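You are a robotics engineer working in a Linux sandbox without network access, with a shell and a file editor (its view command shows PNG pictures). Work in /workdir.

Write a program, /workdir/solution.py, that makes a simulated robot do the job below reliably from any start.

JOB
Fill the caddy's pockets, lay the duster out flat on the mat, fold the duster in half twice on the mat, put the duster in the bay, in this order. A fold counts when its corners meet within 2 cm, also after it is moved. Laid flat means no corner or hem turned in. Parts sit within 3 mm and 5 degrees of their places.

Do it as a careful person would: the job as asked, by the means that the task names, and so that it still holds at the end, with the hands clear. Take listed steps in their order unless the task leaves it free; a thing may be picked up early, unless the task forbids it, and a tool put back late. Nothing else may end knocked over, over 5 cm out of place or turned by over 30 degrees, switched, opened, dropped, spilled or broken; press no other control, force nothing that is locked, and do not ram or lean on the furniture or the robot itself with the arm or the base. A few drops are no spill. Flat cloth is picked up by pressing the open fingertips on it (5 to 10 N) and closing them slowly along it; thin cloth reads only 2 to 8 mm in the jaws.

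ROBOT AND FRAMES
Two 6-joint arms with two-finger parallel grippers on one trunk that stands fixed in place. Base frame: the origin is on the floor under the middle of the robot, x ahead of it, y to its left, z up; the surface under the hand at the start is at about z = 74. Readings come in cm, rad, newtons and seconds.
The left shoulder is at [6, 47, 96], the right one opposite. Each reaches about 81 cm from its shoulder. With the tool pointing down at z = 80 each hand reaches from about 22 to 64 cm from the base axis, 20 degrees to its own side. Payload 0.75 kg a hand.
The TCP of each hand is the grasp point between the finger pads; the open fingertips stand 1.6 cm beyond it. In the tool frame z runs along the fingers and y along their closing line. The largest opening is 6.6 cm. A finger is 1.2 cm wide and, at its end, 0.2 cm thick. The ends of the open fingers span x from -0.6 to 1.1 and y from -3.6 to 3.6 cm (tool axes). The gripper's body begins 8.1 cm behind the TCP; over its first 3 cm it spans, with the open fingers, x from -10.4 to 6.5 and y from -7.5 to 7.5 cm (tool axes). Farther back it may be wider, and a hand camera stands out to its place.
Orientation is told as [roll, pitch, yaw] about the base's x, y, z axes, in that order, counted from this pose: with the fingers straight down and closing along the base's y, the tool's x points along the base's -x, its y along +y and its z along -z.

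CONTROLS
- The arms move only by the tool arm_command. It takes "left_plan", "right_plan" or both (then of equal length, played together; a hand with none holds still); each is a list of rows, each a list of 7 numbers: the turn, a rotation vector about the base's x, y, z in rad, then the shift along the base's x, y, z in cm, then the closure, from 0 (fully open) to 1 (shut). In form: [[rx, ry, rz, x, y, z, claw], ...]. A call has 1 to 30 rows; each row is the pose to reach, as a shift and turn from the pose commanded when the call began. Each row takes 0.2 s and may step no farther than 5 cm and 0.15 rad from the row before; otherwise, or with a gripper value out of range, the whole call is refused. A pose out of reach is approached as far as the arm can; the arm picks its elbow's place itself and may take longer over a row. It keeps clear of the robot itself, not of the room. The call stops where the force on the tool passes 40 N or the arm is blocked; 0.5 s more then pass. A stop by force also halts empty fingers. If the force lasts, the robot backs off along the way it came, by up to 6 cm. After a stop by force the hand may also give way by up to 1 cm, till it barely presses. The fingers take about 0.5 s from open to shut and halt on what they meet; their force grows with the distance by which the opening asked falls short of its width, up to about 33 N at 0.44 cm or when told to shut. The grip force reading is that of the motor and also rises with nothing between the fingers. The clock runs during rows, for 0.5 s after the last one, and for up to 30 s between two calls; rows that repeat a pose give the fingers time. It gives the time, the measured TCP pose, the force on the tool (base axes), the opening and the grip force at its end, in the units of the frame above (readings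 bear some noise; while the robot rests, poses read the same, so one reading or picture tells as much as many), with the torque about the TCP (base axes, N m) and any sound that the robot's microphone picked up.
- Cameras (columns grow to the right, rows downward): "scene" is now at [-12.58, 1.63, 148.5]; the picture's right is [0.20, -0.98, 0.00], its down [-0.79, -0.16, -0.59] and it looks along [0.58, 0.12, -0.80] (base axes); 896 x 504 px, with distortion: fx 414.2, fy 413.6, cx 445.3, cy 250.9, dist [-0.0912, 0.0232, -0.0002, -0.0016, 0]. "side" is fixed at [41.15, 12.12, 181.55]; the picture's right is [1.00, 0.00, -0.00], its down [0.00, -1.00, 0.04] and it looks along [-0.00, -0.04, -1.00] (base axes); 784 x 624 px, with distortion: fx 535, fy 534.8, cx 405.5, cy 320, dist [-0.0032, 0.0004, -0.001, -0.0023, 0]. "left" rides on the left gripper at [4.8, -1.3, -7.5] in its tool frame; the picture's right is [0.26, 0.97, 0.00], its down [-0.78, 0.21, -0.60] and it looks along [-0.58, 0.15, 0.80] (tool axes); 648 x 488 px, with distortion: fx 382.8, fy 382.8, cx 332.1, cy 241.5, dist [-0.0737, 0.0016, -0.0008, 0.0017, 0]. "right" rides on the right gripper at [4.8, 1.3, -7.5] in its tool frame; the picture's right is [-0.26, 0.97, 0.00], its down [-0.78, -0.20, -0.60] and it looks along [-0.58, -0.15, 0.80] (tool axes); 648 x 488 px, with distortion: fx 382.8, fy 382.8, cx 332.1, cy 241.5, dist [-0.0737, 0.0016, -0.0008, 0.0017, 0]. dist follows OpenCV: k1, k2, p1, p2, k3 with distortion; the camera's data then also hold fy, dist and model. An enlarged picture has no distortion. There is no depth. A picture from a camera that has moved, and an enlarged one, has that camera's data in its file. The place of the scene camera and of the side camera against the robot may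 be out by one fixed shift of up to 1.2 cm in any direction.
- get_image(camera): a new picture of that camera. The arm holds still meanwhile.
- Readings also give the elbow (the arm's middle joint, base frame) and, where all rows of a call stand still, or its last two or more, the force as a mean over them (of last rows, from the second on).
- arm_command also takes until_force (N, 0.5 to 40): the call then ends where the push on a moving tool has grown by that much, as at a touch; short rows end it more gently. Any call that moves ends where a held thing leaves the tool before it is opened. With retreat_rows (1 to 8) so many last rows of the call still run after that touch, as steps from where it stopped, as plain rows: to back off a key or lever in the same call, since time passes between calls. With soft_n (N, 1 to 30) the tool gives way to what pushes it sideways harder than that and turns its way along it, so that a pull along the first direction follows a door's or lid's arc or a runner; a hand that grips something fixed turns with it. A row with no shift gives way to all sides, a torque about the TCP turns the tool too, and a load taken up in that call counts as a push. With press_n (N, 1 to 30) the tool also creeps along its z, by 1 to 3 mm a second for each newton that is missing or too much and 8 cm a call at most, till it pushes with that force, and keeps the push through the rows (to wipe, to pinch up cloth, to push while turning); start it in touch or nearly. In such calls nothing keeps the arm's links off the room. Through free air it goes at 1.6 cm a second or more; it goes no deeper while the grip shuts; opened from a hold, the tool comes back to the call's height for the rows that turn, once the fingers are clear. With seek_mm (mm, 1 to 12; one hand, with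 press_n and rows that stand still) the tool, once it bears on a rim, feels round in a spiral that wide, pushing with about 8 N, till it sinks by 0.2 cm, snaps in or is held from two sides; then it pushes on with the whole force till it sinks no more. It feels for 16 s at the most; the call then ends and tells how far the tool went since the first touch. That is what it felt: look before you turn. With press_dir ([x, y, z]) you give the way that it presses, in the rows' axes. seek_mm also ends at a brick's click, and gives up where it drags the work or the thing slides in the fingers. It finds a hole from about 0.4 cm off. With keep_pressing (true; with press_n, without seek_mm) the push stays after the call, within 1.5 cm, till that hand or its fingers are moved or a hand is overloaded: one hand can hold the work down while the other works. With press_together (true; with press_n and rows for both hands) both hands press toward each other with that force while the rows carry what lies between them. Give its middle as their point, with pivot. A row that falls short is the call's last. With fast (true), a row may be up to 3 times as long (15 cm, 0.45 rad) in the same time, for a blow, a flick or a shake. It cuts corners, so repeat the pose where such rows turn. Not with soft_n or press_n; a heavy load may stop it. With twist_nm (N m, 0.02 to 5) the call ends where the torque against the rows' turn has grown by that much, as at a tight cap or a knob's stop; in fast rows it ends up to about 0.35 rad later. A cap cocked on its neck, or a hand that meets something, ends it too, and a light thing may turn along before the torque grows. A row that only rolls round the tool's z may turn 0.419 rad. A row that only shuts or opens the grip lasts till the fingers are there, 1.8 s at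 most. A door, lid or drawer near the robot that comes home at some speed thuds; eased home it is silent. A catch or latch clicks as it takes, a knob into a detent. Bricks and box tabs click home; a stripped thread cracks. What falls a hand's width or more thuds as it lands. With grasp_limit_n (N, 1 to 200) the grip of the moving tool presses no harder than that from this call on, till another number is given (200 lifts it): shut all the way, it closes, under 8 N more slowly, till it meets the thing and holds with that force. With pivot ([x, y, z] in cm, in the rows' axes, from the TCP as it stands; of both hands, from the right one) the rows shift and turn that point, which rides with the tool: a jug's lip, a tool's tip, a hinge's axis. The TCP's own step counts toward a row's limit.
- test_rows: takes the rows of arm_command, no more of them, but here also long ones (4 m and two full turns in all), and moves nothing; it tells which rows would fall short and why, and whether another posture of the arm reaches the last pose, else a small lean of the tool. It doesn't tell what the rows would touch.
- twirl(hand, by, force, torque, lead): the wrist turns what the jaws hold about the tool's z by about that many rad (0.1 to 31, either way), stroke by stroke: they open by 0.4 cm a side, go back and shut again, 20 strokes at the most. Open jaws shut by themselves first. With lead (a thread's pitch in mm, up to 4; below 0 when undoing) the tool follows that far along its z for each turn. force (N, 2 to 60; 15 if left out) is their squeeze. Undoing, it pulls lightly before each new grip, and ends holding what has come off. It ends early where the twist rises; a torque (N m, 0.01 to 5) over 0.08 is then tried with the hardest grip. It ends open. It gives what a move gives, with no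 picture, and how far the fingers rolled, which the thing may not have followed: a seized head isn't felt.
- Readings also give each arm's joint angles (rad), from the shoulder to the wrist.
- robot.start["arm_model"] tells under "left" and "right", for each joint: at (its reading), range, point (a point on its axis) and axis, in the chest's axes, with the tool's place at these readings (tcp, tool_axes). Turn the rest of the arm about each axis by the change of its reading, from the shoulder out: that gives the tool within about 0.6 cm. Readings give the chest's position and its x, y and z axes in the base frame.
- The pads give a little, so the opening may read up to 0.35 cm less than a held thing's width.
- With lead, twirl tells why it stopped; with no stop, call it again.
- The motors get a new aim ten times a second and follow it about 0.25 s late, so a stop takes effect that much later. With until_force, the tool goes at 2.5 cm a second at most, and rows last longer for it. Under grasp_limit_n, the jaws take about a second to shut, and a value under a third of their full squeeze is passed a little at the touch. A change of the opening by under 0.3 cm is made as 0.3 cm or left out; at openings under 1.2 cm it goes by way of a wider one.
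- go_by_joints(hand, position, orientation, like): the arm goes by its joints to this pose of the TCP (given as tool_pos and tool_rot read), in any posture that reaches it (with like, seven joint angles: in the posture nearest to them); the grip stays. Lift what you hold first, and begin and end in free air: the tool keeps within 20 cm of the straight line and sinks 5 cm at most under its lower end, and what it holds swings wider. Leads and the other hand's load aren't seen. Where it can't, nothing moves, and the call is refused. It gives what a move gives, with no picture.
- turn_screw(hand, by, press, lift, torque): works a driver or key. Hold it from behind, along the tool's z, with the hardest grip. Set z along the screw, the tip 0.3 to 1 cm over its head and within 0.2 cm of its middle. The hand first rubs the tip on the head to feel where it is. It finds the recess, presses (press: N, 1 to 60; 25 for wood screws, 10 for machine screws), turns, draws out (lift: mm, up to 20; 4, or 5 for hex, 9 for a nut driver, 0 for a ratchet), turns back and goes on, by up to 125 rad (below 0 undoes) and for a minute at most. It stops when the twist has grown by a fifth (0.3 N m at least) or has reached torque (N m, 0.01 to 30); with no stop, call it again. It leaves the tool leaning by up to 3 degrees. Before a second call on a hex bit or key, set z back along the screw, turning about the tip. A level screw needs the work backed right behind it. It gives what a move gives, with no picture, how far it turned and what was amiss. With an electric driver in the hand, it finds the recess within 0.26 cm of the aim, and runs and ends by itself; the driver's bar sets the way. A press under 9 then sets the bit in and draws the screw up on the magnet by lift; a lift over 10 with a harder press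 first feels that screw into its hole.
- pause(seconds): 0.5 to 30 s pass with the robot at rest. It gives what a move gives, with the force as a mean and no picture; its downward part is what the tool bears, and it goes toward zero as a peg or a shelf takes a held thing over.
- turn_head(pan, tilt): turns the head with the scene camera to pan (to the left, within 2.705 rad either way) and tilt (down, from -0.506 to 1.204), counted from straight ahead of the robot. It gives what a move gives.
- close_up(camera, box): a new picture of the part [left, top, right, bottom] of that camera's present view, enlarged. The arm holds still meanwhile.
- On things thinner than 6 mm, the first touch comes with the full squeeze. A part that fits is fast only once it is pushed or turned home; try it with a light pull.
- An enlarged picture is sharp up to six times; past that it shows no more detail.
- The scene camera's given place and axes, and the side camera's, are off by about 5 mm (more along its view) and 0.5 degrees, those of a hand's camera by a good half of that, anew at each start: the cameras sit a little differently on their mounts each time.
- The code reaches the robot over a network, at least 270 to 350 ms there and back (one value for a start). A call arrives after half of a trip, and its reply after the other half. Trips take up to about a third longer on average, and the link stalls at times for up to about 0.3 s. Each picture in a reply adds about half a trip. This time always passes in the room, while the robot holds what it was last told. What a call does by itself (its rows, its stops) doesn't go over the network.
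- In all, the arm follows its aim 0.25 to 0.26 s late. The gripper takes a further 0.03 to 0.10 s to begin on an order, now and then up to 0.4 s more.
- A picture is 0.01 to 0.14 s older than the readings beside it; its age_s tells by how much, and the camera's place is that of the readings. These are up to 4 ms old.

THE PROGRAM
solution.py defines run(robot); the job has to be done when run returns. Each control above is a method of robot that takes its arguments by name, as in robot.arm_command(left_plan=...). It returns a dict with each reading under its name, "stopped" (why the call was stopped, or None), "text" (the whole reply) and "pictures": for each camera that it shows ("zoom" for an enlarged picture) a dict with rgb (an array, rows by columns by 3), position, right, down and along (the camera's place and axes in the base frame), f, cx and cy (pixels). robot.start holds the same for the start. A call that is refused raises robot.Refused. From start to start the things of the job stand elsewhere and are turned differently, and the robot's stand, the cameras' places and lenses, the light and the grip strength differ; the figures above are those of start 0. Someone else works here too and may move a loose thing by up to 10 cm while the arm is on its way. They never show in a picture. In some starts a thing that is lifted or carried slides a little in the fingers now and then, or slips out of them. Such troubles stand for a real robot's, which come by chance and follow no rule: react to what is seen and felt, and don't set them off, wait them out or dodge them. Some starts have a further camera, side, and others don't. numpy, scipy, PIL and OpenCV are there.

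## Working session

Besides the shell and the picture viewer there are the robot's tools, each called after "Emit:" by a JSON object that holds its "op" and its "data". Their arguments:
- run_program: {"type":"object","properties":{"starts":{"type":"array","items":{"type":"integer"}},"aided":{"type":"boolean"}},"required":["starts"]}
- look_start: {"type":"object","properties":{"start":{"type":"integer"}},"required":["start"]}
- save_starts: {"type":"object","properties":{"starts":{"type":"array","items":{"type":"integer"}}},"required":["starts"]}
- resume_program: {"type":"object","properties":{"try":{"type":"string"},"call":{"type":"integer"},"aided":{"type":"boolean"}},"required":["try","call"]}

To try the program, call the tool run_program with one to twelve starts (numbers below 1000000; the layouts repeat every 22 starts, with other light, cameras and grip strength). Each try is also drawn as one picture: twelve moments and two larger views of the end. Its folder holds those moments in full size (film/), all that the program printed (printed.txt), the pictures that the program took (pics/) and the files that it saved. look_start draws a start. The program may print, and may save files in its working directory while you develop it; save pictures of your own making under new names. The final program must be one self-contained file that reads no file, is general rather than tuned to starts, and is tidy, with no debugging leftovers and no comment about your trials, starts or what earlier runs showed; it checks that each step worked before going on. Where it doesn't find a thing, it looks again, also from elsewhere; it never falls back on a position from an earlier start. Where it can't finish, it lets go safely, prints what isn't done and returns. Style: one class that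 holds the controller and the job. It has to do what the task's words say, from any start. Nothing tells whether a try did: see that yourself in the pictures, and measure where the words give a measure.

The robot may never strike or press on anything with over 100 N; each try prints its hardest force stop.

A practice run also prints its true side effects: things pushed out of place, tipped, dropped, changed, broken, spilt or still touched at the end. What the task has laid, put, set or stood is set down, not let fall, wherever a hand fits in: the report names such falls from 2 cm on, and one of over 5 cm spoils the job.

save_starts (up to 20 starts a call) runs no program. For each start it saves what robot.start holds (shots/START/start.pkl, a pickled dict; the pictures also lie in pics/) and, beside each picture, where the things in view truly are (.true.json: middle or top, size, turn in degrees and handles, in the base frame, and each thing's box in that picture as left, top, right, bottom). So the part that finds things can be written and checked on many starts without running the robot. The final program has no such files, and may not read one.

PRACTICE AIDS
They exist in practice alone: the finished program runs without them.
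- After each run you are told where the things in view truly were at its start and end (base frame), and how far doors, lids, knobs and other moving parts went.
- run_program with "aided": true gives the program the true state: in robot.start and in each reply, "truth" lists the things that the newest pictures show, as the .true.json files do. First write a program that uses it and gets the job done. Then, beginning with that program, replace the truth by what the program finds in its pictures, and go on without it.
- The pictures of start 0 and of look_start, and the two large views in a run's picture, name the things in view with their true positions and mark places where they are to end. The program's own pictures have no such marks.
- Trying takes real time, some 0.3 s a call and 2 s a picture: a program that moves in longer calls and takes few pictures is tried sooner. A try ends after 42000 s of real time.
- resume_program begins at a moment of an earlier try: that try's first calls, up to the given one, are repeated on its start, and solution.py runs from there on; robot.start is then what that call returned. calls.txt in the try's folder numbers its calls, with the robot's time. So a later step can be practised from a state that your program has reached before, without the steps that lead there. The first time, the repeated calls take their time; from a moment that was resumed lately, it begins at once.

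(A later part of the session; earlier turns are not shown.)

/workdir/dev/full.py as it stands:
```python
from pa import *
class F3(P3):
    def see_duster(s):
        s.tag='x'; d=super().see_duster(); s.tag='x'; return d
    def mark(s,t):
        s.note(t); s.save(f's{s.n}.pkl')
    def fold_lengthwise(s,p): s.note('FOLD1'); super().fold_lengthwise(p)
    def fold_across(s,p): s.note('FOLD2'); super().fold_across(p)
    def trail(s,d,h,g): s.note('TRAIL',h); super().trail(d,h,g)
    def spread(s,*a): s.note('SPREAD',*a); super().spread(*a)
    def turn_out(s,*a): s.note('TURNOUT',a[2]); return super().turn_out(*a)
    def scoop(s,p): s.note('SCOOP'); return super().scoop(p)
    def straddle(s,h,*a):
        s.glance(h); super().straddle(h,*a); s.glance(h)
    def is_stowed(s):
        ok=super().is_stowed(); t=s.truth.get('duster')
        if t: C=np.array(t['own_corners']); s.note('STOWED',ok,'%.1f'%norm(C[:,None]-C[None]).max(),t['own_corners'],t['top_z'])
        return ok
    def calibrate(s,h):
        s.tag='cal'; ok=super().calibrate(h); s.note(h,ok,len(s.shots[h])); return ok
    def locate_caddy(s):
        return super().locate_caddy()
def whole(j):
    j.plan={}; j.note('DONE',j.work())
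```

```bash
cd /workdir; cat dev/x2.py; cat dev/x1.py; cat dev/y1.py; cat dev/cl3.py
```

```text
from x1 import *
def hem_between(duster,a,b):
    "exact corners (a,b) and inward normal if the outline runs straight from a to b and squares off at both ends"
    O=duster.outline; n=len(O)
    for p,q,flip in((a,b,1),(b,a,-1)):
        if not 27.5<norm(p.spot-q.spot)<30.6 or bulge(O,p.index,q.index)>1.2: continue
        ends=[]
        for t,d in((p,1),(q,-1)):
            lines=[]
            for run in(O[(t.index+d*np.arange(4,26))%n],O[(t.index-d*np.arange(4,18))%n]):
                c=run.mean(0); u=np.linalg.svd(run-c)[2][0]; lines.append((c,u*np.sign(u@(c-t.spot))))
            (c,u),(e,v)=lines
            if abs(u@v)>.45: break
            k=c+u*np.linalg.solve(np.stack([u,-v],1),e-c)[0]
            if norm(k-t.spot)>.9: break
            ends.append(Bag(corner=k,along=u,inward=d*across(u)))
        else: return ends[::flip]
    return None
class X2(X):
    limit=4300; flat_hands=False
    def apart(s,lines):
        P=super().apart(lines)
        if s.flat_hands: P={h:[(p,z,y+SIDE[h]*np.pi/2,0.) for p,z,y,l in P[h]] for h in P}
        return P
    def best_pair(s,duster,tips,whim):
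        b=super().best_pair(duster,tips,whim); s.hem=None
        if b:
            T=[min(tips,key=lambda t:norm(t.spot-(b.grips[h].pose[0]+tip_offset(b.grips[h].pose[1]))[:2])) for h in SIDE]
            s.hem=hem_between(duster,*T) if min(t.odds for t in T)>.3 else None
        return b
    def open_further(s,duster,shape,stuck):
        tips=outline_tips(duster,s.laid); s.hem=None
        plan=None if s.laid is None or (stuck%4==3 and duster.area<.7*CLOTH**2) else s.best_pair(duster,tips,.1*min(stuck,3))
        if not plan:
            return s.trail(duster,*s.best_single(duster,tips))
        s.v='0'
        if s.hem:
            s.v=s.lands[s.handled['fin']%len(s.lands)]; s.handled['fin']+=1
            C=s.corners(); s.note('  hem',*['%.1f'%norm(C[:,:2]-e.corner).min() for e in s.hem])
        if s.v in 'HJK':
            depth={'H':.8,'J':1.2,'K':.8}[s.v]; poses={}
            for h,e in zip(SIDE,s.hem):
                poses[h]=s.stance(h,at_height(e.corner+2.7*e.along+depth*e.inward,.3),heading(SIDE[h]*across(e.along)),0.,4.2)
            if all(poses.values()):
                s.slides={h:np.r_[2.*e.along,0] for h,e in zip(SIDE,s.hem)}
                s.come_down(poses,4.2); s.gather2(poses,press_n=4,press_dir=[0,0,-1]); s.take_up(poses); s.glance(L); s.glance(R_)
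                if all(map(s.holds_cloth,SIDE)): s.flat_hands=True; s.spread(plan.way,True); s.flat_hands=False
                else: s.note('MISSED'); s.smooth_out(SIDE,[0,0])
                return
            s.v='G'
        if not s.pinch({h:g.pose for h,g in plan.grips.items()},inward=duster.centre): return s.smooth_out(SIDE,[0,0])
        s.spread(plan.way,bool(s.hem))
    def gather2(s,hands,**o):
        paths={}
        for h in hands:
            place,gap=s.goal(h)[0],s.gap[h]; steps=[gap]*4+list(np.arange(gap-.65,1.6,-.65))+[1.3,.55,0.]
            paths[h]=[(place+s.slides[h]*(1-g/gap),None,g) for g in steps]
        s.travel(paths,**o)
    def spread(s,way,on_mat):
        v=s.v; s.note('SPREAD',way,on_mat,v)
        centre,width,way=s.work_centre(),s.hand_span()+.8,np.array([way,0])
        s.hang_between(centre-8*way,width,30.); width=s.pull_taut(centre-8*way,width,30.)
        if v!='0': s.scene(box(centre-6*way,22,16.))
        end=centre+(CLOTH/2-(1.2 if v in 'HJK' else 4.8))*way
        s.carry(s.apart([(end-31*way,width,28.)]),rest=3)
        pts={'G':((16,14),(2.5,3.4),(-.8,1.6)),'K':((17,15),(5,5),(0,1.))}.get(v,((16,14),(4,3.2),(0,1.)))
        s.lay_down(s.apart([(end-b*way,width,h) for b,h in pts]))
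        if v!='0': s.glance(L); s.scene(box(end,19))
        if v=='G':
            s.lay_down(s.apart([(end-.6*way,width,.5)]),5); s.glance(L); s.smooth_out(SIDE,3.6*way)
        elif v=='0': s.smooth_out(SIDE,2.6*way)
        else:
            s.correct({h:(s.pose(h)[0]+(TABLE+.15-s.tip(h)[2])*UP,s.pose(h)[1]) for h in SIDE},.3)
            s.travel({h:[(s.goal(h)[0]+np.r_[(.8 if v=='K' else 0)*way+[0,2.*SIDE[h]],0],None,4.5)] for h in SIDE},rows=4,rest=1)
            if v=='J': s.travel({h:[(s.goal(h)[0]+np.r_[1.5*way+[0,.5*SIDE[h]],0],)] for h in SIDE},speed=6,rest=1)
            s.park(*SIDE)
        s.laid=[end+[0,side*width/2] for side in(1,-1)]
    def release(s,hands,way,kind):
        rise,sweep={'n':(0,0),'h':(1.3,3.5),'l':(0,3.),'s':(.5,1.5)}[kind]; P={}
        for h in hands:
            p=s.goal(h)[0]; P[h]=[(None,None,2.),(p+rise*UP,),(p+np.r_[sweep*way,rise+.5],None,3.),(p+np.r_[1.2*sweep*way,7],)]
        s.travel(P,speed=8); s.park(*hands)
    def fold_lengthwise(s,poses):
        land,rel=s.f1[s.handled['f1']%len(s.f1)]; s.handled['f1']+=1; s.note('FOLD1',land,rel); C0=s.corners()
        o=np.argsort(-C0[:,0]); s.far=sorted(o[:2],key=lambda k:-C0[k,1]); s.near=sorted(o[2:],key=lambda k:-C0[k,1])
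        s.note('  aim',*[(p+tip_offset(R))[:2]-(C0[a,:2]+C0[b,:2])/2 for (p,R),a,b in zip(poses.values(),s.far,s.near)])
        if not s.pinch(poses): s.smooth_out(SIDE,[0,0]); return
        width=s.hand_span()+.8
        end=np.array([np.clip(42,*(s.mat.centre[0]+np.array([-8,8])))-6.,s.work_centre()[1]])
        s.hang_between(end+[19,0],width,15.5,speed=10,rest=3); s.scene(box(end+[17,0],19,6.)); s.err1('hang1')
        pts={'d':((14,11.5),(9,9.5),(2,3),(0,1)),'v':((14,11.5),(8,9.5),(1.5,4.5),(0,3.2),(0,1.))}[land]
        s.lay_down(s.apart([(end+[b,0],width,h) for b,h in pts]),10)
        s.glance(L); s.scene(box(end+[7,0],19)); s.err1('held1')
        s.release(SIDE,np.array([-1.,0]),rel); s.laid=[end+[0,side*width/2] for side in(1,-1)]
    def err2(s,tag):
        C=s.corners(); s.note('ERR',tag,'max %.1f'%norm(C[:,None]-C[None]).max(),'top %.1f'%(s.truth['duster']['top_z']-74),'| top',C[s.far[0]]-C[s.far[1]],'| in-top',C[s.near[0]]-C[s.far[1]],'| in-bot',C[s.near[1]]-C[s.far[1]])
    def fold_across(s,shape):
        land,rel=s.f2[s.handled['f2']%len(s.f2)]; s.handled['f2']+=1; s.note('FOLD2',land,rel)
        hand=L if shape.centre[1]>3 else R_; out=toward(shape.yaw); middle=shape.centre+0.0*across(out)
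        crease=s.stance(hand,at_height(middle-(shape.size[0]/2-.9)*out,.3),shape.yaw,gap=6.5)
        if not(crease and s.pinch({hand:crease},6.5,shape.centre)): s.park(hand); return
        s.travel({hand:[(crease[0]+4*UP,),(crease[0]+.6*UP,),(None,None,2.),(crease[0]+8*UP,)]},speed=7); s.glance(hand); s.park(hand)
        r=s.see_shape(); s.err1('ridge')
        s.straddle(hand,s.stance(hand,at_height(middle,.6),shape.yaw),4.5)
        if not s.holds_cloth(hand): s.park(hand); return
        end=np.array([middle[0],s.mat.centre[1]-(11 if hand==R_ else 9)])
        pts={'a':((21,11.5),(9,10),(2,3.2),(0,1.2)),'b':((20,12.5),(7,8),(1.5,3.2),(0,1.2)),'c':((21,11.5),(8,10),(1,4.5),(0,3.2),(0,1.2))}[land]
        s.carry({hand:[(middle,11.,shape.yaw),(end+[0,24],15.5,0.)]},speed=10,rest=3); s.scene(box(s.tip(hand),14,6.)); s.err2('hang2')
        s.lay_down({hand:[(end+[0,b],h,0.) for b,h in pts[:2]]},10); s.scene(box(s.tip(hand),14,4.)); s.err2('swept')
        s.lay_down({hand:[(end+[0,b],h,0.) for b,h in pts[2:]]},10); s.scene(box(end+[0,6],14)); s.err2('held2')
        s.release([hand],np.array([0,-1.]),rel); s.laid=[end+[side*CLOTH/4,0] for side in(1,-1)]
    def look_corner(s):
        c=s.corners().mean(0)[:2]
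        for h in (L,R_):
            try: pose=s.viewpoint(h,c)
            except Exception: pose=None
            if pose: s.move(h,*pose,FULL_GAP,speed=22,rest=3); s.tag='corner'; s.glance(h); s.park(h); return
    def cycle(s):
        while not s.late():
            duster=s.see_duster(); shape=fit_rectangle(duster.outline); poses=s.first_fold_pinches(shape)
            if not poses:
                s.largest,s.stuck=(duster.area,0) if duster.area>s.largest+20 else (s.largest,s.stuck+1)
                s.open_further(duster,shape,s.stuck); continue
            s.largest=s.stuck=0
            s.fold_lengthwise(poses); shape=s.see_shape(); E=s.err1('fold1')
            if max(map(norm,E))>4: continue
            s.fold_across(shape); shape=s.see_shape(); s.err2('fold2'); s.look_corner()
        s.see_duster()
V={7:('HJ',['dn','vl'],['al','bh']), 9:('JK',['dh','vh'],['bl','ch']), 10:('KH',['vl','dh'],['cl','ah']), 11:('HG',['vh','dn'],['ah','bl']),
   13:('JG',['dn','vs'],['bh','cl']), 14:('KG',['dh','vl'],['ch','al']), 16:('GH',['vl','dh'],['al','bh']), 19:('HK',['vh','ds'],['bl','ch']),
   6:('JH',['ds','vh'],['cl','ah']), 8:('KJ',['dh','vl'],['ah','bl']), 12:('GJ',['vs','dn'],['bh','cl']), 15:('HJK',['vl','dh'],['ch','al'])}
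def main(j):
    j.lands,j.f1,j.f2=V[start_no()]; j.plan={}; j.largest=j.stuck=0
    setup(j); j.cycle()
from full import *
import job
LAND={'A':(2,4.5,4.5),'B':(2,0,9),'C':(1,6.7,0),'D':(3.5,2.25,8),'E':(0,2.25,5)}
class X(F3):
    limit=3300
    def blocks(s,besides=None): return []
    def work_centre(s,on_mat=True): return super().work_centre(True)
    def late(s): return time.time()-s.t0>s.limit
    def corners(s): return s.to_table(s.truth['duster']['own_corners'])
    def err(s,tag):
        C=s.corners(); t=s.truth['duster']; s.note('ERR',tag,'max %.1f'%norm(C[:,None]-C[None]).max(),'top %.1f'%(t['top_z']-74),*[c for c in C-np.r_[C.mean(0)[:2],74]])
    def reaching(s,hand,spot,height,yaw,lean=0.,roll=0.):
        spot=at_height(spot,height); out=unit((spot-s.arms[hand].shoulder)[:2]); twist=wrap(heading(out)-yaw)
        more=np.arange(lean,.8,.08) if abs(twist)<1.1 and not roll else []
        opts=[(0.,0.,l) for l in more]+[(t,sh,more[-1] if len(more) else lean) for t,sh in sorted(product(np.arange(0,.1 if roll else 1.2,.04),(0,.1,.25)),key=lambda c:c[0]+3*c[1])]
        for short in np.arange(0,30,1.5):
            for tilt,share,l in opts:
                axes=turn(tilt*np.r_[-across(out),0])@turn(np.r_[roll*toward(yaw),0])@tool_axes(yaw+share*twist,l)
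                pose=tip_pose(spot-np.r_[short*out,0],axes)
                if reaches(s.arms[hand],*pose) and s.is_clear(*pose,0.): return pose
            if roll: return s.reaching(hand,spot,height,yaw,lean,np.sign(roll)*max(abs(roll)-.1,0))
        return s.goal(hand)
    def spread(s,way,on_mat):
        v=s.lands[s.handled['spread']%len(s.lands)]; s.handled['spread']+=1; o,f,d=LAND[v]; s.note('SPREAD',way,on_mat,v)
        centre,width,way=s.work_centre(),s.hand_span()+.8,np.array([way,0])
        s.hang_between(centre-8*way,width,30.); width=s.pull_taut(centre-8*way,width,30.)
        hem=centre+CLOTH/2*way; end=hem-(.3+f+d)*way
        s.carry(s.apart([(hem-33*way,width,27.)]),rest=3)
        s.lay_down(s.apart([(p,width,h) for p,h in((hem-20*way,14),(end+(o-1.5)*way,5.5),(end+o*way,4.2),(end,1.))]))
        s.note('  down',*[f"{h[0]} {s.tip(h)} o={s.opening(h)}" for h in SIDE])
        s.correct({h:(s.pose(h)[0]+(TABLE+.15-s.tip(h)[2])*UP,s.pose(h)[1]) for h in SIDE},.3)
        s.travel({h:[(s.goal(h)[0]+np.r_[(f-2.25)*way,0],None,4.5)] for h in SIDE},rows=4,rest=1)
        if d: s.travel({h:[(s.goal(h)[0]+np.r_[d*way+[0,.5*SIDE[h]],0],)] for h in SIDE},speed=8,rest=1,press_n=3,press_dir=[0,0,-1])
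        s.park(*SIDE); s.laid=[hem-4.8*way+[0,side*width/2] for side in(1,-1)]
    def fold_lengthwise(s,poses):
        roll,over,sweep=s.f1; s.note('FOLD1',s.f1); C0=s.corners()
        if not s.pinch(poses): s.smooth_out(SIDE,[0,0]); return
        width=s.hand_span()+.8+s.wide
        end=np.array([np.clip(42,*(s.mat.centre[0]+np.array([-8,8])))-5.,s.work_centre()[1]])
        s.hang_between(end+[16,0],width,15.5,speed=10,rest=3)
        P=s.apart([(end+[b,0],width,h) for b,h in((12,12),(1.5-over,4.5),(-over,3.2),(0,1.))])
        s.lay_down({h:[(*p[:3],.12 if roll else p[3],SIDE[h]*roll*k) for p,k in zip(P[h],(.3,1,1,1))] for h in SIDE},10)
        s.note('  down',*[f"{h[0]} {s.tip(h)} z={s.pose(h)[1][:,2]}" for h in SIDE])
        s.let_go(SIDE,np.array([-sweep,0])); s.laid=[end+[0,side*width/2] for side in(1,-1)]
        o=np.argsort(-C0[:,0]); s.far=sorted(o[:2],key=lambda k:-C0[k,1]); s.near=sorted(o[2:],key=lambda k:-C0[k,1])
    def err1(s,tag):
        C=s.corners(); E=[C[b]-C[a] for a,b in zip(s.far,s.near)]; s.note('ERR',tag,*E,'top %.1f'%(s.truth['duster']['top_z']-74)); return E
    def nudge(s,shape):
        C=s.corners(); poses={}; drags={}
        for h,a,b in zip(SIDE,s.far,s.near):
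            drags[h]=(C[a]-C[b])*[1,1,0]; spot=C[b][:2]+[-6.,-2.2*SIDE[h]]
            poses[h]=s.stance(h,at_height(spot,.5),-SIDE[h]*np.pi/2,.3,0.)
        if not all(poses.values()): s.note('no nudge'); return
        s.come_down(poses,1.)
        s.travel({h:[(),(),(),(s.goal(h)[0]+drags[h]+.4*unit(drags[h]),)] for h in SIDE},speed=3,rest=2,press_n=2,press_dir=[0,0,-1]); s.park(*SIDE)
    def fold_across(s,shape):
        deep,lift,roll=s.f2; s.note('FOLD2',s.f2)
        hand=L if shape.centre[1]>5 else R_; out=toward(shape.yaw); middle=shape.centre+0.0*across(out)
        crease=s.stance(hand,at_height(middle-(shape.size[0]/2-deep)*out,.3),shape.yaw,gap=6.5)
        if not(crease and s.pinch({hand:crease},6.5,shape.centre)): s.park(hand); return
        s.travel({hand:[(crease[0]+lift*UP,),(crease[0]+.6*UP,),(None,None,2.),(crease[0]+8*UP,)]},speed=7); s.glance(hand); s.park(hand)
        r=s.see_shape(); C=s.corners(); s.note('ERR ridge',*[C[b]-C[a] for a,b in zip(s.far,s.near)],'lower %.1f upper %.1f'%(norm(C[s.far[0]]-C[s.far[1]]),norm(C[s.near[0]]-C[s.near[1]])),'top %.1f'%(s.truth['duster']['top_z']-74))
        h=max(.45,s.truth['duster']['top_z']-74-3.2); s.straddle(hand,s.stance(hand,at_height(middle,min(h,1.2)),shape.yaw),4.5)
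        if not s.holds_cloth(hand): s.park(hand); return
        end=np.array([middle[0],s.work_centre()[1]-2]); roll=roll*(hand==R_)
        s.carry({hand:[(middle,11.,shape.yaw),(end+[0,15],15.5,0.)]},speed=10,rest=3); s.scene(box(s.tip(hand),16,6.))
        s.lay_down({hand:[(end+[0,b],h,0.,0.,roll*k) for b,h,k in((11,12,.5),(1.5,5,1),(0,3.5,1),(0,1.2,1))]},10)
        s.note('  down',s.tip(hand),s.pose(hand)[1][:,2]); s.let_go([hand],np.array([0,-3.5]))
        s.laid=[end+[side*CLOTH/4,0] for side in(1,-1)]
    def fake_bay(s,shape):
        start=s.tip(R_)[:2]; end=np.array([start[0]+2,s.mat.centre[1]-15])
        s.carry({R_:[(start+[.5,-3],4.,shape.yaw),(end+[0,8],7.,0.)]},speed=10)
        s.lay_down({R_:[(end+[0,3.5],5.,0.),(end,2.,0.)]},8); s.let_go([R_],np.array([0,-1.]))
    def cycle(s):
        while not s.late():
            duster=s.see_duster(); shape=fit_rectangle(duster.outline); poses=s.first_fold_pinches(shape)
            if not poses:
                s.largest,s.stuck=(duster.area,0) if duster.area>s.largest+20 else (s.largest,s.stuck+1)
                s.open_further(duster,shape,s.stuck); continue
            s.largest=s.stuck=0
            s.fold_lengthwise(poses); shape=s.see_shape(); E=s.err1('fold1')
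            if s.do_nudge and max(map(norm,E))<4: s.nudge(shape); shape=s.see_shape(); E=s.err1('nudged')
            if max(map(norm,E))>3: continue
            s.fold_across(shape); shape=s.see_shape(); s.err('fold2')
            if is_packet(shape) and s.scoop(shape):
                s.fake_bay(shape); shape=s.see_shape(); s.err('moved')
        s.see_duster()
V={7:('AB',(0,0,3.5),(.5,4,0),0,0), 9:('BC',(.52,0,3.5),(.5,4,.7),0,0), 10:('CD',(.52,1.5,3.5),(0.,4,.7),0,0), 11:('DE',(.52,0,3.5),(1.,7,0),1,0),
   13:('EA',(0,1.5,3.5),(.5,7,.7),0,1), 14:('AC',(.52,0,3.5),(0.,7,0),0,1), 16:('BD',(.52,1.5,3.5),(.5,4,0),1,1), 19:('CE',(0,0,3.5),(1.,4,.7),1,1),
   6:('DA',(.52,0,3.5),(0.,4,0),0,0), 8:('EB',(.52,1.5,3.5),(.5,7,0),0,1), 12:('CA',(0,1.5,3.5),(1.,4,0),1,0), 15:('AD',(.3,0,3.5),(.5,4,0),0,1)}
def main(j):
    j.lands,j.f1,j.f2,j.do_nudge,j.wide=V[start_no()]; j.plan={}; j.largest=j.stuck=0
    setup(j); j.cycle()
from x4 import *
class Y(X4):
    def hard(s,h,spot,yaw,force,gap=4.5,step=.65,lean=0.,hold=4,slide=0.):
        pose=s.stance(h,at_height(spot,.3),yaw,lean,gap); s.come_down({h:pose},gap); C0=s.corners()
        place=s.goal(h)[0]; steps=[gap]*hold+list(np.arange(gap-step,1.6,-step))+[1.3,.55,0.]
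        s.travel({h:[(place+slide*pose[1][:,1]*(gap-g)/2,None,g) for g in steps]},press_n=force,press_dir=[0,0,-1]); F=s.state[h+'_wrist_force'][2]; o=s.opening(h); z=s.tip(h)[2]-74
        s.take_up([h]); s.glance(h); s.snap(spot,18); C=s.corners(); d=lambda C,k:norm(C[k[0]]-C[k[1]])
        s.note('HARD',force,gap,step,slide,'F',F,'z %.2f'%z,'o',o,s.opening(h),'lower %.1f>%.1f upper %.1f>%.1f'%(d(C0,s.near),d(C,s.near),d(C0,s.far),d(C,s.far)))
        return pose
def back(j,f): j.restore(f); j.note('restored')
from dbg import *
import job
class D3(Dbg):
    def play(s,rows,o):
        ok=super().play(rows,o)
        if 'short' in s.state['text']: s.note('   SHORT',' | '.join(l for l in s.state['text'].split('\n') if 'short' in l)[:300])
        return ok
    def take_up(s,hs):
        super().take_up(hs); s.note('  up',*[f"{h[0]} {s.tip(h)} o={s.opening(h)} g={s.state[h+'_grasp_force']}" for h in hs])
    def come_down(s,poses,*a):
        super().come_down(poses,*a)
        for h,(p,R) in poses.items(): s.plan.setdefault(h,p+tip_offset(R)); s.plan.setdefault(h+'y',R[:,1])
        s.dump()
        s.note('  at',*[f"{h[0]} e={s.pose(h)[0]-p} lean={np.degrees(np.arcsin(-R[2,0])):.0f} F={s.state[h+'_wrist_force'][2]}" for h,(p,R) in poses.items()])
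    def smooth_out(s,hs,*a):
        s.note('  down',*[f"{h[0]} {s.tip(h)} o={s.opening(h)}" for h in hs]); super().smooth_out(hs,*a)
    def pull_taut(s,*a):
        w=super().pull_taut(*a); s.note('  width %.1f'%w); return w
    def best_pair(s,*a):
        b=super().best_pair(*a); s.note('pair',b and (round(b.merit,2),b.way)); return b
    def see_duster(s):
        d=super().see_duster(); s.plan={}; s.log[-1]['plan']=s.plan; s.log[-1]['laid']=s.laid; s.log[-1]['tag']='duster'; s.dump()
        r=fit_rectangle(d.outline); t=s.truth.get('duster'); x=''
        if t:
            C=np.array(t['own_corners']); D=norm(C[:,None]-C[None]); x=f'true {t["lies_open"]} top {t["top_z"]-74:.1f} {[round(float(D[i,k]),1) for i,k in((0,1),(1,2),(2,3),(3,0),(0,2),(1,3))]}'
        s.note(f'LOOK {d.area/CLOTH**2:.2f} at',r.centre-s.mat.centre,r.size,'%.0f'%np.degrees(r.yaw),r.blunt,'%.2f'%r.stray,x); s.save(f's{s.n}.pkl'); return d
    def dump(s): pickle.dump(s.log,open('log.pkl','wb'))
    def save(s,name):
        for v in s.frame.values(): v.maps.clear()
        pickle.dump({k:v for k,v in vars(s).items() if k not in('robot','out','log','shots')},open(name,'wb'))
    def cloth_loop(s,n,folds=0):
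        for k in range(n):
            d=s.see_duster(); r=fit_rectangle(d.outline)
            if folds==2 and r.size.max()<19: break
            if folds>=1 and has_shape(r,CLOTH/2,CLOTH,1.5): s.note('FOLD2'); s.fold_across(r); folds=2; continue
            p=s.first_fold_pinches(r)
            if p: s.note('FOLD1'); s.fold_lengthwise(p); folds=1; continue
            folds=0; s.open_further(d,s.laid is None)
        else: s.see_duster()
```

```bash
cd /workdir; cat src/d_ctrl.py src/b_cloth.py; cat dev/dbg.py dev/pa.py dev/full.py
```

```text
# ---------------------------------------------------------------- the job

class CaddyJob:
    """The controller of the two arms and the cameras, and the job that they do."""

    def __init__(self, robot):
        self.robot = robot
        self.state = robot.start
        chest = np.array(self.state["chest position"], float)
        self.arms = {hand: arm_shape(self.state["arm_model"][hand], chest, SIDE[hand]) for hand in SIDE}
        self.aim = {hand: self.reading(hand) for hand in SIDE}
        self.gap = {hand: self.state[hand + "_opening"] for hand in SIDE}
        self.frame = {name: view_of(picture) for name, picture in self.state["pictures"].items()}
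        self.scene_fix = (np.eye(3), np.zeros(3))
        self.shots = {hand: [] for hand in SIDE}
        self.mat = None
        self.caddy = None
        self.found = {}
        self.doubted = set()
        self.handled = Counter()
        self.laid = None
        self.dice = np.random.default_rng(0)

    # ------------------------------------------------------------ moving

    def call(self, control, **arguments):
        reply = getattr(self.robot, control)(**arguments)
        if "left_tool_pos" in reply:
            self.state = reply
        return reply

    def note(self, text):
        print(text)

    def reading(self, hand):
        return (np.array(self.state[hand + "_tool_pos"], float),
                Rotation.from_euler("xyz", self.state[hand + "_tool_rot"]).as_matrix() @ DOWNWARD)

    def pose(self, hand):
        """Where the tool really is."""
        return true_pose(self.arms[hand], *self.reading(hand))

    def goal(self, hand):
        """Where the tool is told to be; it trails this by friction and load."""
        return true_pose(self.arms[hand], *self.aim[hand])

    def opening(self, hand):
        return self.state[hand + "_opening"]

    def travel(self, paths, speed=18.0, rows=1, rest=0, **options):
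        """Lead hands through waypoints (place, axes, gap); None keeps a value. True unless stopped."""
        route = [{hand: (*self.goal(hand), self.gap[hand]) for hand in paths}]
        for points in zip(*paths.values()):
            ends = {hand: [old if new is None else new for old, new in zip(route[-1][hand], (*point, None, None, None))]
                    for hand, point in zip(paths, points)}
            route += rows_between(self.arms, route[-1], ends, speed * ROW_TIME, 0.13, rows)
        plan, last = [], {hand: (*self.aim[hand], self.gap[hand]) for hand in paths}
        for row in route[1:]:
            ends = {hand: (*motor_pose(self.arms[hand], place, axes), gap) for hand, (place, axes, gap) in row.items()}
            plan += rows_between(self.arms, last, ends, 4.9, 0.146, 1)
            last = ends
        plan += plan[-1:] * rest
        return all(self.play(plan[first:first + 30], options) for first in range(0, len(plan), 30))

    def play(self, rows, options):
        plans = {hand + "_plan": [] for hand in rows[0]}
        for row in rows:
            for hand, (place, axes, gap) in row.items():
                change = np.r_[turn_of(axes @ self.aim[hand][1].T), place - self.aim[hand][0]]
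                plans[hand + "_plan"].append([*change.tolist(), float(np.clip(1 - gap / FULL_GAP, 0, 1))])
        reply = self.call("arm_command", **plans, **options)
        stopped = reply["stopped"] or "out of reach" in reply["text"]
        if stopped:
            self.call("pause", seconds=0.5)
        for hand, (place, axes, gap) in rows[-1].items():
            self.aim[hand] = self.reading(hand) if stopped else (place, axes)
            self.gap[hand] = gap
        return not stopped

    def move(self, hand, place=None, axes=None, gap=None, **options):
        return self.travel({hand: [(place, axes, gap)]}, **options)

    def shift(self, hand, offset, **options):
        return self.move(hand, self.goal(hand)[0] + offset, **options)

    def making_up(self, hand, pose):
        """The command for a pose, with what the tool now lacks of its command added."""
        now, goal = self.pose(hand), self.goal(hand)
        return goal[0] + pose[0] - now[0], pose[1] @ now[1].T @ goal[1]

    def steer(self, hand, pose, **options):
        return self.move(hand, *self.making_up(hand, pose), rest=1, **options)

    def park(self, *hands):
        """Take hands up and out of the scene camera's view of the table."""
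        paths = {}
        for hand in hands:
            place, axes = self.goal(hand)
            home = self.arms[hand].shoulder + [24.0, 6.0 * SIDE[hand], 6.0]
            above = np.r_[place[:2], max(place[2], TABLE + 15)]
            paths[hand] = [(above, axes), (), (home, tool_axes(0.0), FULL_GAP)]
        self.travel(paths, speed=22, rest=1)
        for hand in hands:
            if norm(self.reading(hand)[0] - self.aim[hand][0]) > 1.2:
                self.call("pause", seconds=0.5)
                self.aim[hand] = self.reading(hand)

    # ------------------------------------------------------------ looking

    def grab(self, camera, box=None):
        if box is None:
            self.frame[camera] = view_of(self.call("get_image", camera=camera)["pictures"][camera])
            return self.frame[camera]
        return view_of(self.call("close_up", camera=camera, box=box)["pictures"]["zoom"])

    def levelled(self, view):
        rotation, shift = self.scene_fix
        return posed(view, view.place + shift, rotation @ view.axes)

    def scene(self, points=None):
        """A picture of the scene camera: all of its view, or enlarged round these points."""
        if points is None:
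            return self.levelled(self.grab("scene"))
        whole = self.levelled(self.frame["scene"])
        pixels = project(whole, points).reshape(-1, 2)
        size = np.array(whole.rgb.shape[1::-1])
        low = np.clip(pixels.min(0), 0, size - 40)
        high = np.clip(pixels.max(0), low + 39, size)
        return self.levelled(self.grab("scene", [int(value) for value in np.r_[low, high]]))

    def shoot(self, hand):
        return Bag(view=self.grab(hand), reading=self.reading(hand))

    def glance(self, hand):
        return hand_view(self.arms[hand], self.shoot(hand))

    # ------------------------------------------------------------ calibrating

    def find_table(self):
        """Face the mat and level the scene camera on it."""
        for pan, tilt in ((-0.1, 0.9), (0.4, 0.8), (-0.6, 0.8), (0.0, 0.6)):
            self.call("turn_head", pan=pan, tilt=tilt)
            self.call("pause", seconds=0.5)
            self.mat = find_mat(self.scene())
            if self.mat is None:
                continue
            view = self.scene(at_height(square(self.mat.centre, 22), 0.0))
            found = align_to_mat(view, self.mat, at_height(self.mat.centre, 0.0), True)
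            if found:
                self.scene_fix = (found[0].axes @ view.axes.T, found[0].place - view.place)
                return True
        return False

    def mat_viewpoints(self, hand, count):
        """Poses, as unlike one another as can be, from which the hand's camera sees the mat."""
        arm, rng, poses = self.arms[hand], np.random.default_rng(0), []
        for _ in range(4000):
            place = at_height(self.mat.centre + rng.uniform([-22, -40], [12, 40]), rng.uniform(17, 27))
            axes = tool_axes(heading(place - arm.shoulder) + rng.uniform(-1.3, 1.3), rng.uniform(-0.3, 0.7))
            sight = axes @ [-0.45, 0, 0.89]
            spot = place[:2] - sight[:2] * (place[2] - TABLE + 3) / sight[2]
            if (np.abs(spot - self.mat.centre).max() < 14 and place[0] > 27 and place[1] * SIDE[hand] > -14
                    and reaches(arm, place, axes, 1.5)):
                poses.append((place, axes))
        angles = np.array([inverse(arm, *pose) for pose in poses]) * [2, 1, 1, 1, 1, 0.6]
        chosen = [int(norm(angles - np.median(angles, 0)).argmin())]
        while len(chosen) < count:
            chosen.append(int(norm(angles[:, None] - angles[chosen]).min(1).argmax()))
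        order = chosen[:1]
        while len(order) < count:
            order.append(min(set(chosen) - set(order), key=lambda k: norm(angles[k] - angles[order[-1]])))
        return [poses[k] for k in order]

    def refit_arm(self, hand):
        """Find the joint offsets, base shift and camera mount that explain all pictures of the mat."""
        arm, shots = self.arms[hand], self.shots[hand]
        doubt = np.repeat([0.04, 0.04, 0.9, 0.3, 0.006], 3)

        def residuals(errors):
            parts = [errors / doubt]
            for shot in shots:
                view = hand_view(arm, shot, errors)
                parts += [turn_of(view.axes @ shot.true.axes.T) / 0.0015, (view.place - shot.true.place) / 0.06]
            return np.concatenate(parts)

        fit = least_squares(residuals, arm.errors, loss="soft_l1", f_scale=2.0, x_scale=doubt)
        arm.errors = fit.x
        return float(np.median(np.abs(fit.fun[15:])))

    def calibrate(self, hand):
        arm = self.arms[hand]
        for place, axes in self.mat_viewpoints(hand, 8):
            self.move(hand, place, axes, FULL_GAP, speed=22, rest=3)
            shot = self.shoot(hand)
            found = align_to_mat(hand_view(arm, shot), self.mat, self.pose(hand)[0], len(self.shots[hand]) < 3)
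            if found:
                shot.true = found[0]
                self.shots[hand].append(shot)
                spread = self.refit_arm(hand)
        return len(self.shots[hand]) >= 5 and spread < 1.5


# ---------------------------------------------------------------- the duster

CLOTH = 29.3
MOST_PASSES = 14
OUTLINE_STEP = 0.25
CORNER_WEIGHTS = [4.0, 0.8, -0.9, -3.0, -2.0, 1.9, -3.2]


def yellowness(view):
    red, green, blue = np.moveaxis(colours(view).smooth, -1, 0)
    return (np.minimum(red, green) - blue - 1.5 * np.maximum(0.68 * red - green, 0)) / (red + green + blue + 25)


def find_duster(view, region, height=0.2):
    """The largest yellow patch within these corners, as an even, counter-clockwise outline at this height."""
    score = yellowness(view)
    inside = np.zeros(score.shape, np.uint8)
    rim = np.linspace(region, np.roll(region, -1, 0), 12, axis=1).reshape(-1, 2)
    cv2.fillPoly(inside, [project(view, at_height(rim, 1.0)).astype(np.int32)], 1)
    labels, count = ndimage.label((score > 0.095) & (inside > 0))
    if not count:
        return None
    patch = labels == np.bincount(labels[labels > 0]).argmax()
    mask = ndimage.binary_dilation(patch, iterations=4) & (score > 0.45 * np.median(score[patch]))
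    pixels = max(cv2.findContours(mask.astype(np.uint8), cv2.RETR_EXTERNAL, cv2.CHAIN_APPROX_NONE)[0], key=len)[:, 0]
    spots = ndimage.gaussian_filter1d(on_level(view, pixels, height)[:, :2], 1.5, axis=0, mode="wrap")
    area = cv2.contourArea(spots.astype(np.float32), True)
    if abs(area) < 60:
        return None
    spots = np.vstack([spots, spots[:1]])[::int(np.sign(area))]
    run = np.r_[0, np.cumsum(norm(np.diff(spots, axis=0)))]
    outline = np.stack([np.interp(np.arange(0, run[-1], OUTLINE_STEP), run, row) for row in spots.T], -1)
    moments = cv2.moments(outline.astype(np.float32))
    return Bag(outline=outline, area=abs(area), view=view, whole=bool(in_picture(view, pixels).all()),
               centre=np.array([moments["m10"], moments["m01"]]) / moments["m00"])


def depth_in(outline, points):
    """How far plane points lie inside an outline; below zero outside."""
    flat = np.reshape(points, (-1, 2))
    distances = cdist(flat, outline)
    nearest = distances.argmin(1)
    inward = across(np.roll(outline, -2, 0) - np.roll(outline, 2, 0))[nearest]
    return (distances.min(1) * np.sign(np.sum((flat - outline[nearest]) * inward, -1))).reshape(np.shape(points)[:-1])


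def bends(outline, reach):
    """How far the outline turns left at each point, between chords of this length."""
    steps = int(round(reach / OUTLINE_STEP))
    before, after = outline - np.roll(outline, steps, 0), np.roll(outline, -steps, 0) - outline
    return np.arctan2(np.sum(across(before) * after, -1), np.sum(before * after, -1))


def bulge(outline, first, last):
    """How far the outline strays from its chord between two of its points."""
    run = np.roll(outline, -first, 0)[:(last - first) % len(outline) + 1]
    return float(np.abs((run - run[0]) @ across(unit(run[-1] - run[0]))).max())


def cloth_near(duster, spot, radius, step):
    """Pixels of the cloth round a spot, clear of its outline."""
    offsets = np.mgrid[-radius:radius:step, -radius:radius:step].reshape(2, -1).T
    points = spot + offsets[norm(offsets) < radius]
    depth = depth_in(duster.outline, points)
    return project(duster.view, at_height(points[depth >= min(0.35, depth.max())], 0.2))


def outline_tips(duster, laid):
    """The points of the outline, each with the odds that it is one of the duster's own corners.

    A corner is crisp and evenly lit, and lies far from where the duster was last held. The end of
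    a fold is blunt, has a grey sheen, or has an inner edge running into it.
    """
    outline, smooth = duster.outline, colours(duster.view).smooth
    light = cv2.GaussianBlur(np.log(smooth[..., 0] + smooth[..., 1] + 10), (0, 0), 0.6)
    slope, yellow = np.hypot(*np.gradient(light)), yellowness(duster.view)
    whole = cloth_near(duster, duster.centre, 20, 0.7)
    plain_slope, plain_yellow = (np.median(sample(image, whole, 0)) for image in (slope, yellow))
    trailing = np.zeros(len(outline)) if laid is None else cdist(outline, np.linspace(*laid, 30)).min(1)
    fine, middle = bends(outline, 0.5), bends(outline, 2.0)
    sharp = bends(outline, 0.75) + middle
    tips = []
    for index in np.nonzero((sharp == ndimage.maximum_filter1d(sharp, 19, mode="wrap")) & (middle > 0.5))[0]:
        close, wide = (cloth_near(duster, outline[index], radius, 0.2) for radius in (2.0, 4.0))
        rough = np.ptp(np.percentile(sample(light, wide, 0), [3, 97]))
        signs = [min(fine[index], 1.3), min(middle[index], 1.6),
                 np.log(np.percentile(sample(slope, close, 0), 97) / plain_slope + 0.01),
                 1 - np.percentile(sample(yellow, close, 0), 5) / plain_yellow, rough,
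                 trailing[index] / max(trailing.max(), 1), 1]
        tips.append(Bag(index=int(index), spot=outline[index], rough=rough, signs=signs,
                        odds=float(1 / (1 + np.exp(-np.dot(CORNER_WEIGHTS, signs))))))
    return tips


def pair_merit(duster, a, b):
    """What a pass from two tips is worth: most when they are the ends of one hem."""
    length = norm(a.spot - b.spot)
    strays = min(bulge(duster.outline, a.index, b.index), bulge(duster.outline, b.index, a.index))
    hem = np.exp(-(strays / 2.0) ** 2) * min(length / 27, 1) ** 2 * (length < CLOTH + 2)
    both, neither = a.odds * b.odds, (1 - a.odds) * (1 - b.odds)
    return (both * (0.85 + 0.15 * hem if length < CLOTH + 2 else 0.55)
            + (1 - both - neither) * (0.3 + 0.4 * hem) + neither * 0.15)


def fit_rectangle(outline):
    """The rectangle that follows most of an outline, and how far the outline strays from it."""
    centre, size, angle = cv2.minAreaRect(outline.astype(np.float32))
    yaw = wrap(np.radians(angle), np.pi / 2)
    size = size if abs(wrap(np.radians(angle), np.pi)) <= np.pi / 4 else size[::-1]

    def outside(a):
        return (np.abs((outline - a[:2]) @ about_z(a[4])[:2, :2]) - a[2:4]).max(1)

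    a = least_squares(outside, np.r_[centre, np.array(size) / 2, yaw], loss="soft_l1", f_scale=0.15).x
    ideal = square(a[:2], a[2:4], a[4])
    corners = np.array([outline[(outline @ toward(a[4] + (k + 0.5) * np.pi / 2)).argmax()] for k in range(4)])
    return Bag(centre=a[:2], size=2 * a[2:4], yaw=a[4], corners=corners, blunt=norm(corners - ideal),
               stray=float(np.abs(outside(a)).max()))


def has_shape(shape, depth, width, within):
    """Whether a fitted rectangle is a whole one of about this size along x and along y."""
    return bool(np.abs(shape.size - [depth, width]).max() < within and shape.stray < within
                and shape.blunt.max() < 1.3 * within)


def is_strip(shape):
    return has_shape(shape, CLOTH / 2, CLOTH, 1.5)


def is_packet(shape):
    return has_shape(shape, CLOTH / 2 + 0.5, CLOTH / 2, 2.0)


def turned_in(shape):
    """Which corner of an otherwise flat duster has its tip turned in, or None."""
    flat = np.abs(shape.size - CLOTH).max() < 1.3 and shape.stray < 2.6
    return int(shape.blunt.argmax()) if flat and 1.5 < shape.blunt.max() < 3.3 else None
import sys,time,pickle,os
from job import *
np.set_printoptions(precision=2, suppress=True, linewidth=200)
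cv2.setNumThreads(1)
class Dbg(CaddyJob):
    def __init__(s,robot):
        s.out=open('log.txt','w'); s.n=0; s.t0=time.time(); s.truth={}; s.log=[]; s.tag=None
        st=robot.start
        if 'arm_model' not in st:
            s.robot=robot; return
        s.keep(st); super().__init__(robot)
    def keep(s,r):
        for t in r.get('truth') or []: s.truth[t['name']]=t
    def call(s,c,**k):
        r=super().call(c,**k); s.n+=1; s.keep(r)
        if r.get('stopped') and 'until_force' not in k: s.note('   STOPPED '+str(r['stopped']))
        if c in('get_image','close_up'):
            P=next(iter(r['pictures'].values()))
            s.log.append(dict(n=s.n,cam=k['camera'],tag=s.tag,pic={a:b for a,b in P.items() if a!='rgb'},read={a:b for a,b in s.state.items() if a not in('pictures','text','truth')},truth=dict(s.truth),fix=s.scene_fix,arms={h:Bag(**vars(a)) for h,a in s.arms.items()},mat=s.mat,gap=dict(s.gap)))
            pickle.dump(s.log,open('log.pkl','wb'))
        return r
    def note(s,*a): print(f"[{s.n}|p{len(s.log)}|t{s.state['t']:.0f}|r{time.time()-s.t0:.0f}]",*a,file=s.out,flush=True)
    def show(s,tag,*hs):
        s.note(tag,*(f"{h[0]}: p={s.pose(h)[0]} e={s.pose(h)[0]-s.goal(h)[0]} F={s.state[h+'_wrist_force']} o={s.opening(h)} g={s.state[h+'_grasp_force']}" for h in hs))
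    def side(s,pts):
        w=s.frame['side']; px=project(w,pts).reshape(-1,2); size=np.array(w.rgb.shape[1::-1])
        lo=np.clip(px.min(0),0,size-40); hi=np.clip(px.max(0),lo+39,size)
        return s.grab('side',[int(v) for v in np.r_[lo,hi]])
    def save(s,name=None):
        d={k:v for k,v in vars(s).items() if k not in('robot','out','log','shots')}
        pickle.dump(d,open(name or f'state{s.n}.pkl','wb')); s.note('saved state')
    def restore(s,name):
        st=s.robot.start; vars(s).update(pickle.load(open(name,'rb'))); s.t0=time.time(); s.shots={h:[] for h in SIDE}
    def off(s):
        "table frame minus true frame, at the mat"
        return np.r_[s.mat.centre-np.array(s.truth['mat']['top'][:2]),0]
    def to_table(s,P):
        P=np.array(P,float); m=np.array(s.truth['mat']['top']); return (P-m)@about_z(s.mat.yaw).T+at_height(s.mat.centre,0.)
    def dus(s,tag=''):
        d=s.truth['duster']; s.note('duster',tag,d['own_corners'],'open',d['lies_open'],'top',d['top_z']); return s.to_table(d['own_corners'])
def box(c,r,h=0.):
    return at_height(np.array(c)[:2]+r*np.array([[1,1],[1,-1],[-1,1],[-1,-1.]]),h)
def loadlog(run):
    import glob
    run=sorted(glob.glob(f'/workdir/runs/{run}' if 'start' in run else f'/workdir/runs/{run}*'))[0]
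    log=pickle.load(open(run+'/log.pkl','rb')); fs=[f for f in sorted(glob.glob(run+'/pics/*.png'),key=lambda f:int(os.path.basename(f).split('_')[0])) if not os.path.basename(f).startswith('000')]
    for e,f in zip(log,fs): e['file']=f
    return log
def getview(e):
    v=view_of({**e['pic'],'rgb':cv2.imread(e['file'])[:,:,::-1].copy()}); h=e['cam']
    if h=='scene': return posed(v,v.place+e['fix'][1],e['fix'][0]@v.axes)
    if h=='side': return v
    return hand_view(e['arms'][h],Bag(view=v,reading=getread(e,h)))
def getread(e,h): return np.array(e['read'][h+'_tool_pos']),Rotation.from_euler('xyz',e['read'][h+'_tool_rot']).as_matrix()@DOWNWARD
def getpose(e,h): return true_pose(e['arms'][h],*getread(e,h))
def totable(e,P):
    m=np.array(e['truth']['mat']['top']); return (np.array(P,float)-m)@about_z(e['mat'].yaw).T+at_height(e['mat'].centre,0.)
L,R_=LEFT,RIGHT
def start_no(): 
    import re
    return int(re.search(r'start(\d+)',os.getcwd()).group(1))
def setup(j):
    f=f'/workdir/cache/{start_no()}.pkl'; os.makedirs('/workdir/cache',exist_ok=True)
    j.park(L,R_)
    if os.path.exists(f):
        j.mat,j.scene_fix,errs,j.frame['scene']=pickle.load(open(f,'rb')); j.call('turn_head',pan=-0.1,tilt=0.9)
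        for h in SIDE: j.arms[h].errors=errs[h]
    else:
        assert j.find_table()
        for h in (R_,L):
            j.tag='cal'; ok=j.calibrate(h); a=j.arms[h].errors
            j.note(h,ok,len(j.shots[h]),'%.2f'%j.refit_arm(h),np.degrees(a[:6]),a[6:12],np.degrees(a[12:])); j.park(h)
        j.frame['scene'].maps.clear()
        pickle.dump((j.mat,j.scene_fix,{h:j.arms[h].errors for h in SIDE},j.frame['scene']),open(f,'wb'))
    j.tag=None
def guarded(cls,body):
    def run(robot):
        import traceback
        j=cls(robot)
        try: body(j)
        except Exception: traceback.print_exc(file=j.out); j.out.flush(); print('EXC')
    return run
from cl3 import *
TN=dict(zip([p.name for p in PARTS],['small screw pot','spare push switch','spare lock relay','fuse case','pocket torch','pocket line tester','lens cleaner bottle']))
class P3(D3):
    def tr(s,p):
        t=s.truth.get(TN[p.name]); return t and f"true {s.to_table(t['centre'])[:2]} foot {t['foot_top_z'][0]-74:.1f} yaw {t['yaw']} tilt {t['tilt']}"
    def survey(s):
        s.tag='survey'; ok=super().survey(); s.log[-1]['found']=dict(s.found); s.log[-1]['caddy']=s.caddy; s.dump(); s.save(f's{s.n}.pkl')
        s.note('SURVEY',''.join('S' if s.is_seated(p) else '-' if p.name not in s.found else 'u' if s.found[p.name][1][2,2]>.9 else 'F' for p in PARTS),s.caddy and s.caddy[0][:2])
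        for p in PARTS:
            t=s.truth.get(TN[p.name])
            if t and (p.name not in s.found or t['tilt']>3 or norm(placed(s.found[p.name],p.height/2*UP)-s.to_table(t['centre']))>.3): s.note('   !!',p.name,s.found.get(p.name,[0])[0],s.tr(p))
        return ok
    def move_part(s,pl):
        s.note('MOVE',pl.part.name,pl.hand,'seat' if pl.rim else 'aside',f'cost {pl.cost:.1f} lean {np.degrees(np.arcsin(-pl.grip[1][2,0])):.0f} w {pl.width}',s.found[pl.part.name][0][:2],pl.target[0][:2]); s.tag='pick '+pl.part.name; super().move_part(pl)
    def pick(s,pl):
        h=super().pick(pl); s.note('  picked',h,pl.held and pl.held[0]-undone(pl.grip)[0],s.opening(pl.hand),s.tr(pl.part)); s.tag='put '+pl.part.name; return h
    def check_hold(s,pl,v):
        held=pl.held; h=super().check_hold(pl,v); s.log[-1].update(held=held,held2=pl.held,caddy=s.caddy,hand=pl.hand); s.dump(); return h
    def put(s,pl,*a):
        ok=super().put(pl,*a); s.note('  put',ok,s.opening(pl.hand)); return ok
    def recognise(s,v,h):
        old=set(s.found); super().recognise(v,h)
        if s.log[-1]['cam']!='scene': s.note('  handlook',set(s.found)-old)
from pa import *
class F3(P3):
    def see_duster(s):
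        s.tag='x'; d=super().see_duster(); s.tag='x'; return d
    def mark(s,t):
        s.note(t); s.save(f's{s.n}.pkl')
    def fold_lengthwise(s,p): s.note('FOLD1'); super().fold_lengthwise(p)
    def fold_across(s,p): s.note('FOLD2'); super().fold_across(p)
    def trail(s,d,h,g): s.note('TRAIL',h); super().trail(d,h,g)
    def spread(s,*a): s.note('SPREAD',*a); super().spread(*a)
    def turn_out(s,*a): s.note('TURNOUT',a[2]); return super().turn_out(*a)
    def scoop(s,p): s.note('SCOOP'); return super().scoop(p)
    def straddle(s,h,*a):
        s.glance(h); super().straddle(h,*a); s.glance(h)
    def is_stowed(s):
        ok=super().is_stowed(); t=s.truth.get('duster')
        if t: C=np.array(t['own_corners']); s.note('STOWED',ok,'%.1f'%norm(C[:,None]-C[None]).max(),t['own_corners'],t['top_z'])
        return ok
    def calibrate(s,h):
        s.tag='cal'; ok=super().calibrate(h); s.note(h,ok,len(s.shots[h])); return ok
    def locate_caddy(s):
        return super().locate_caddy()
def whole(j):
    j.plan={}; j.note('DONE',j.work())
```

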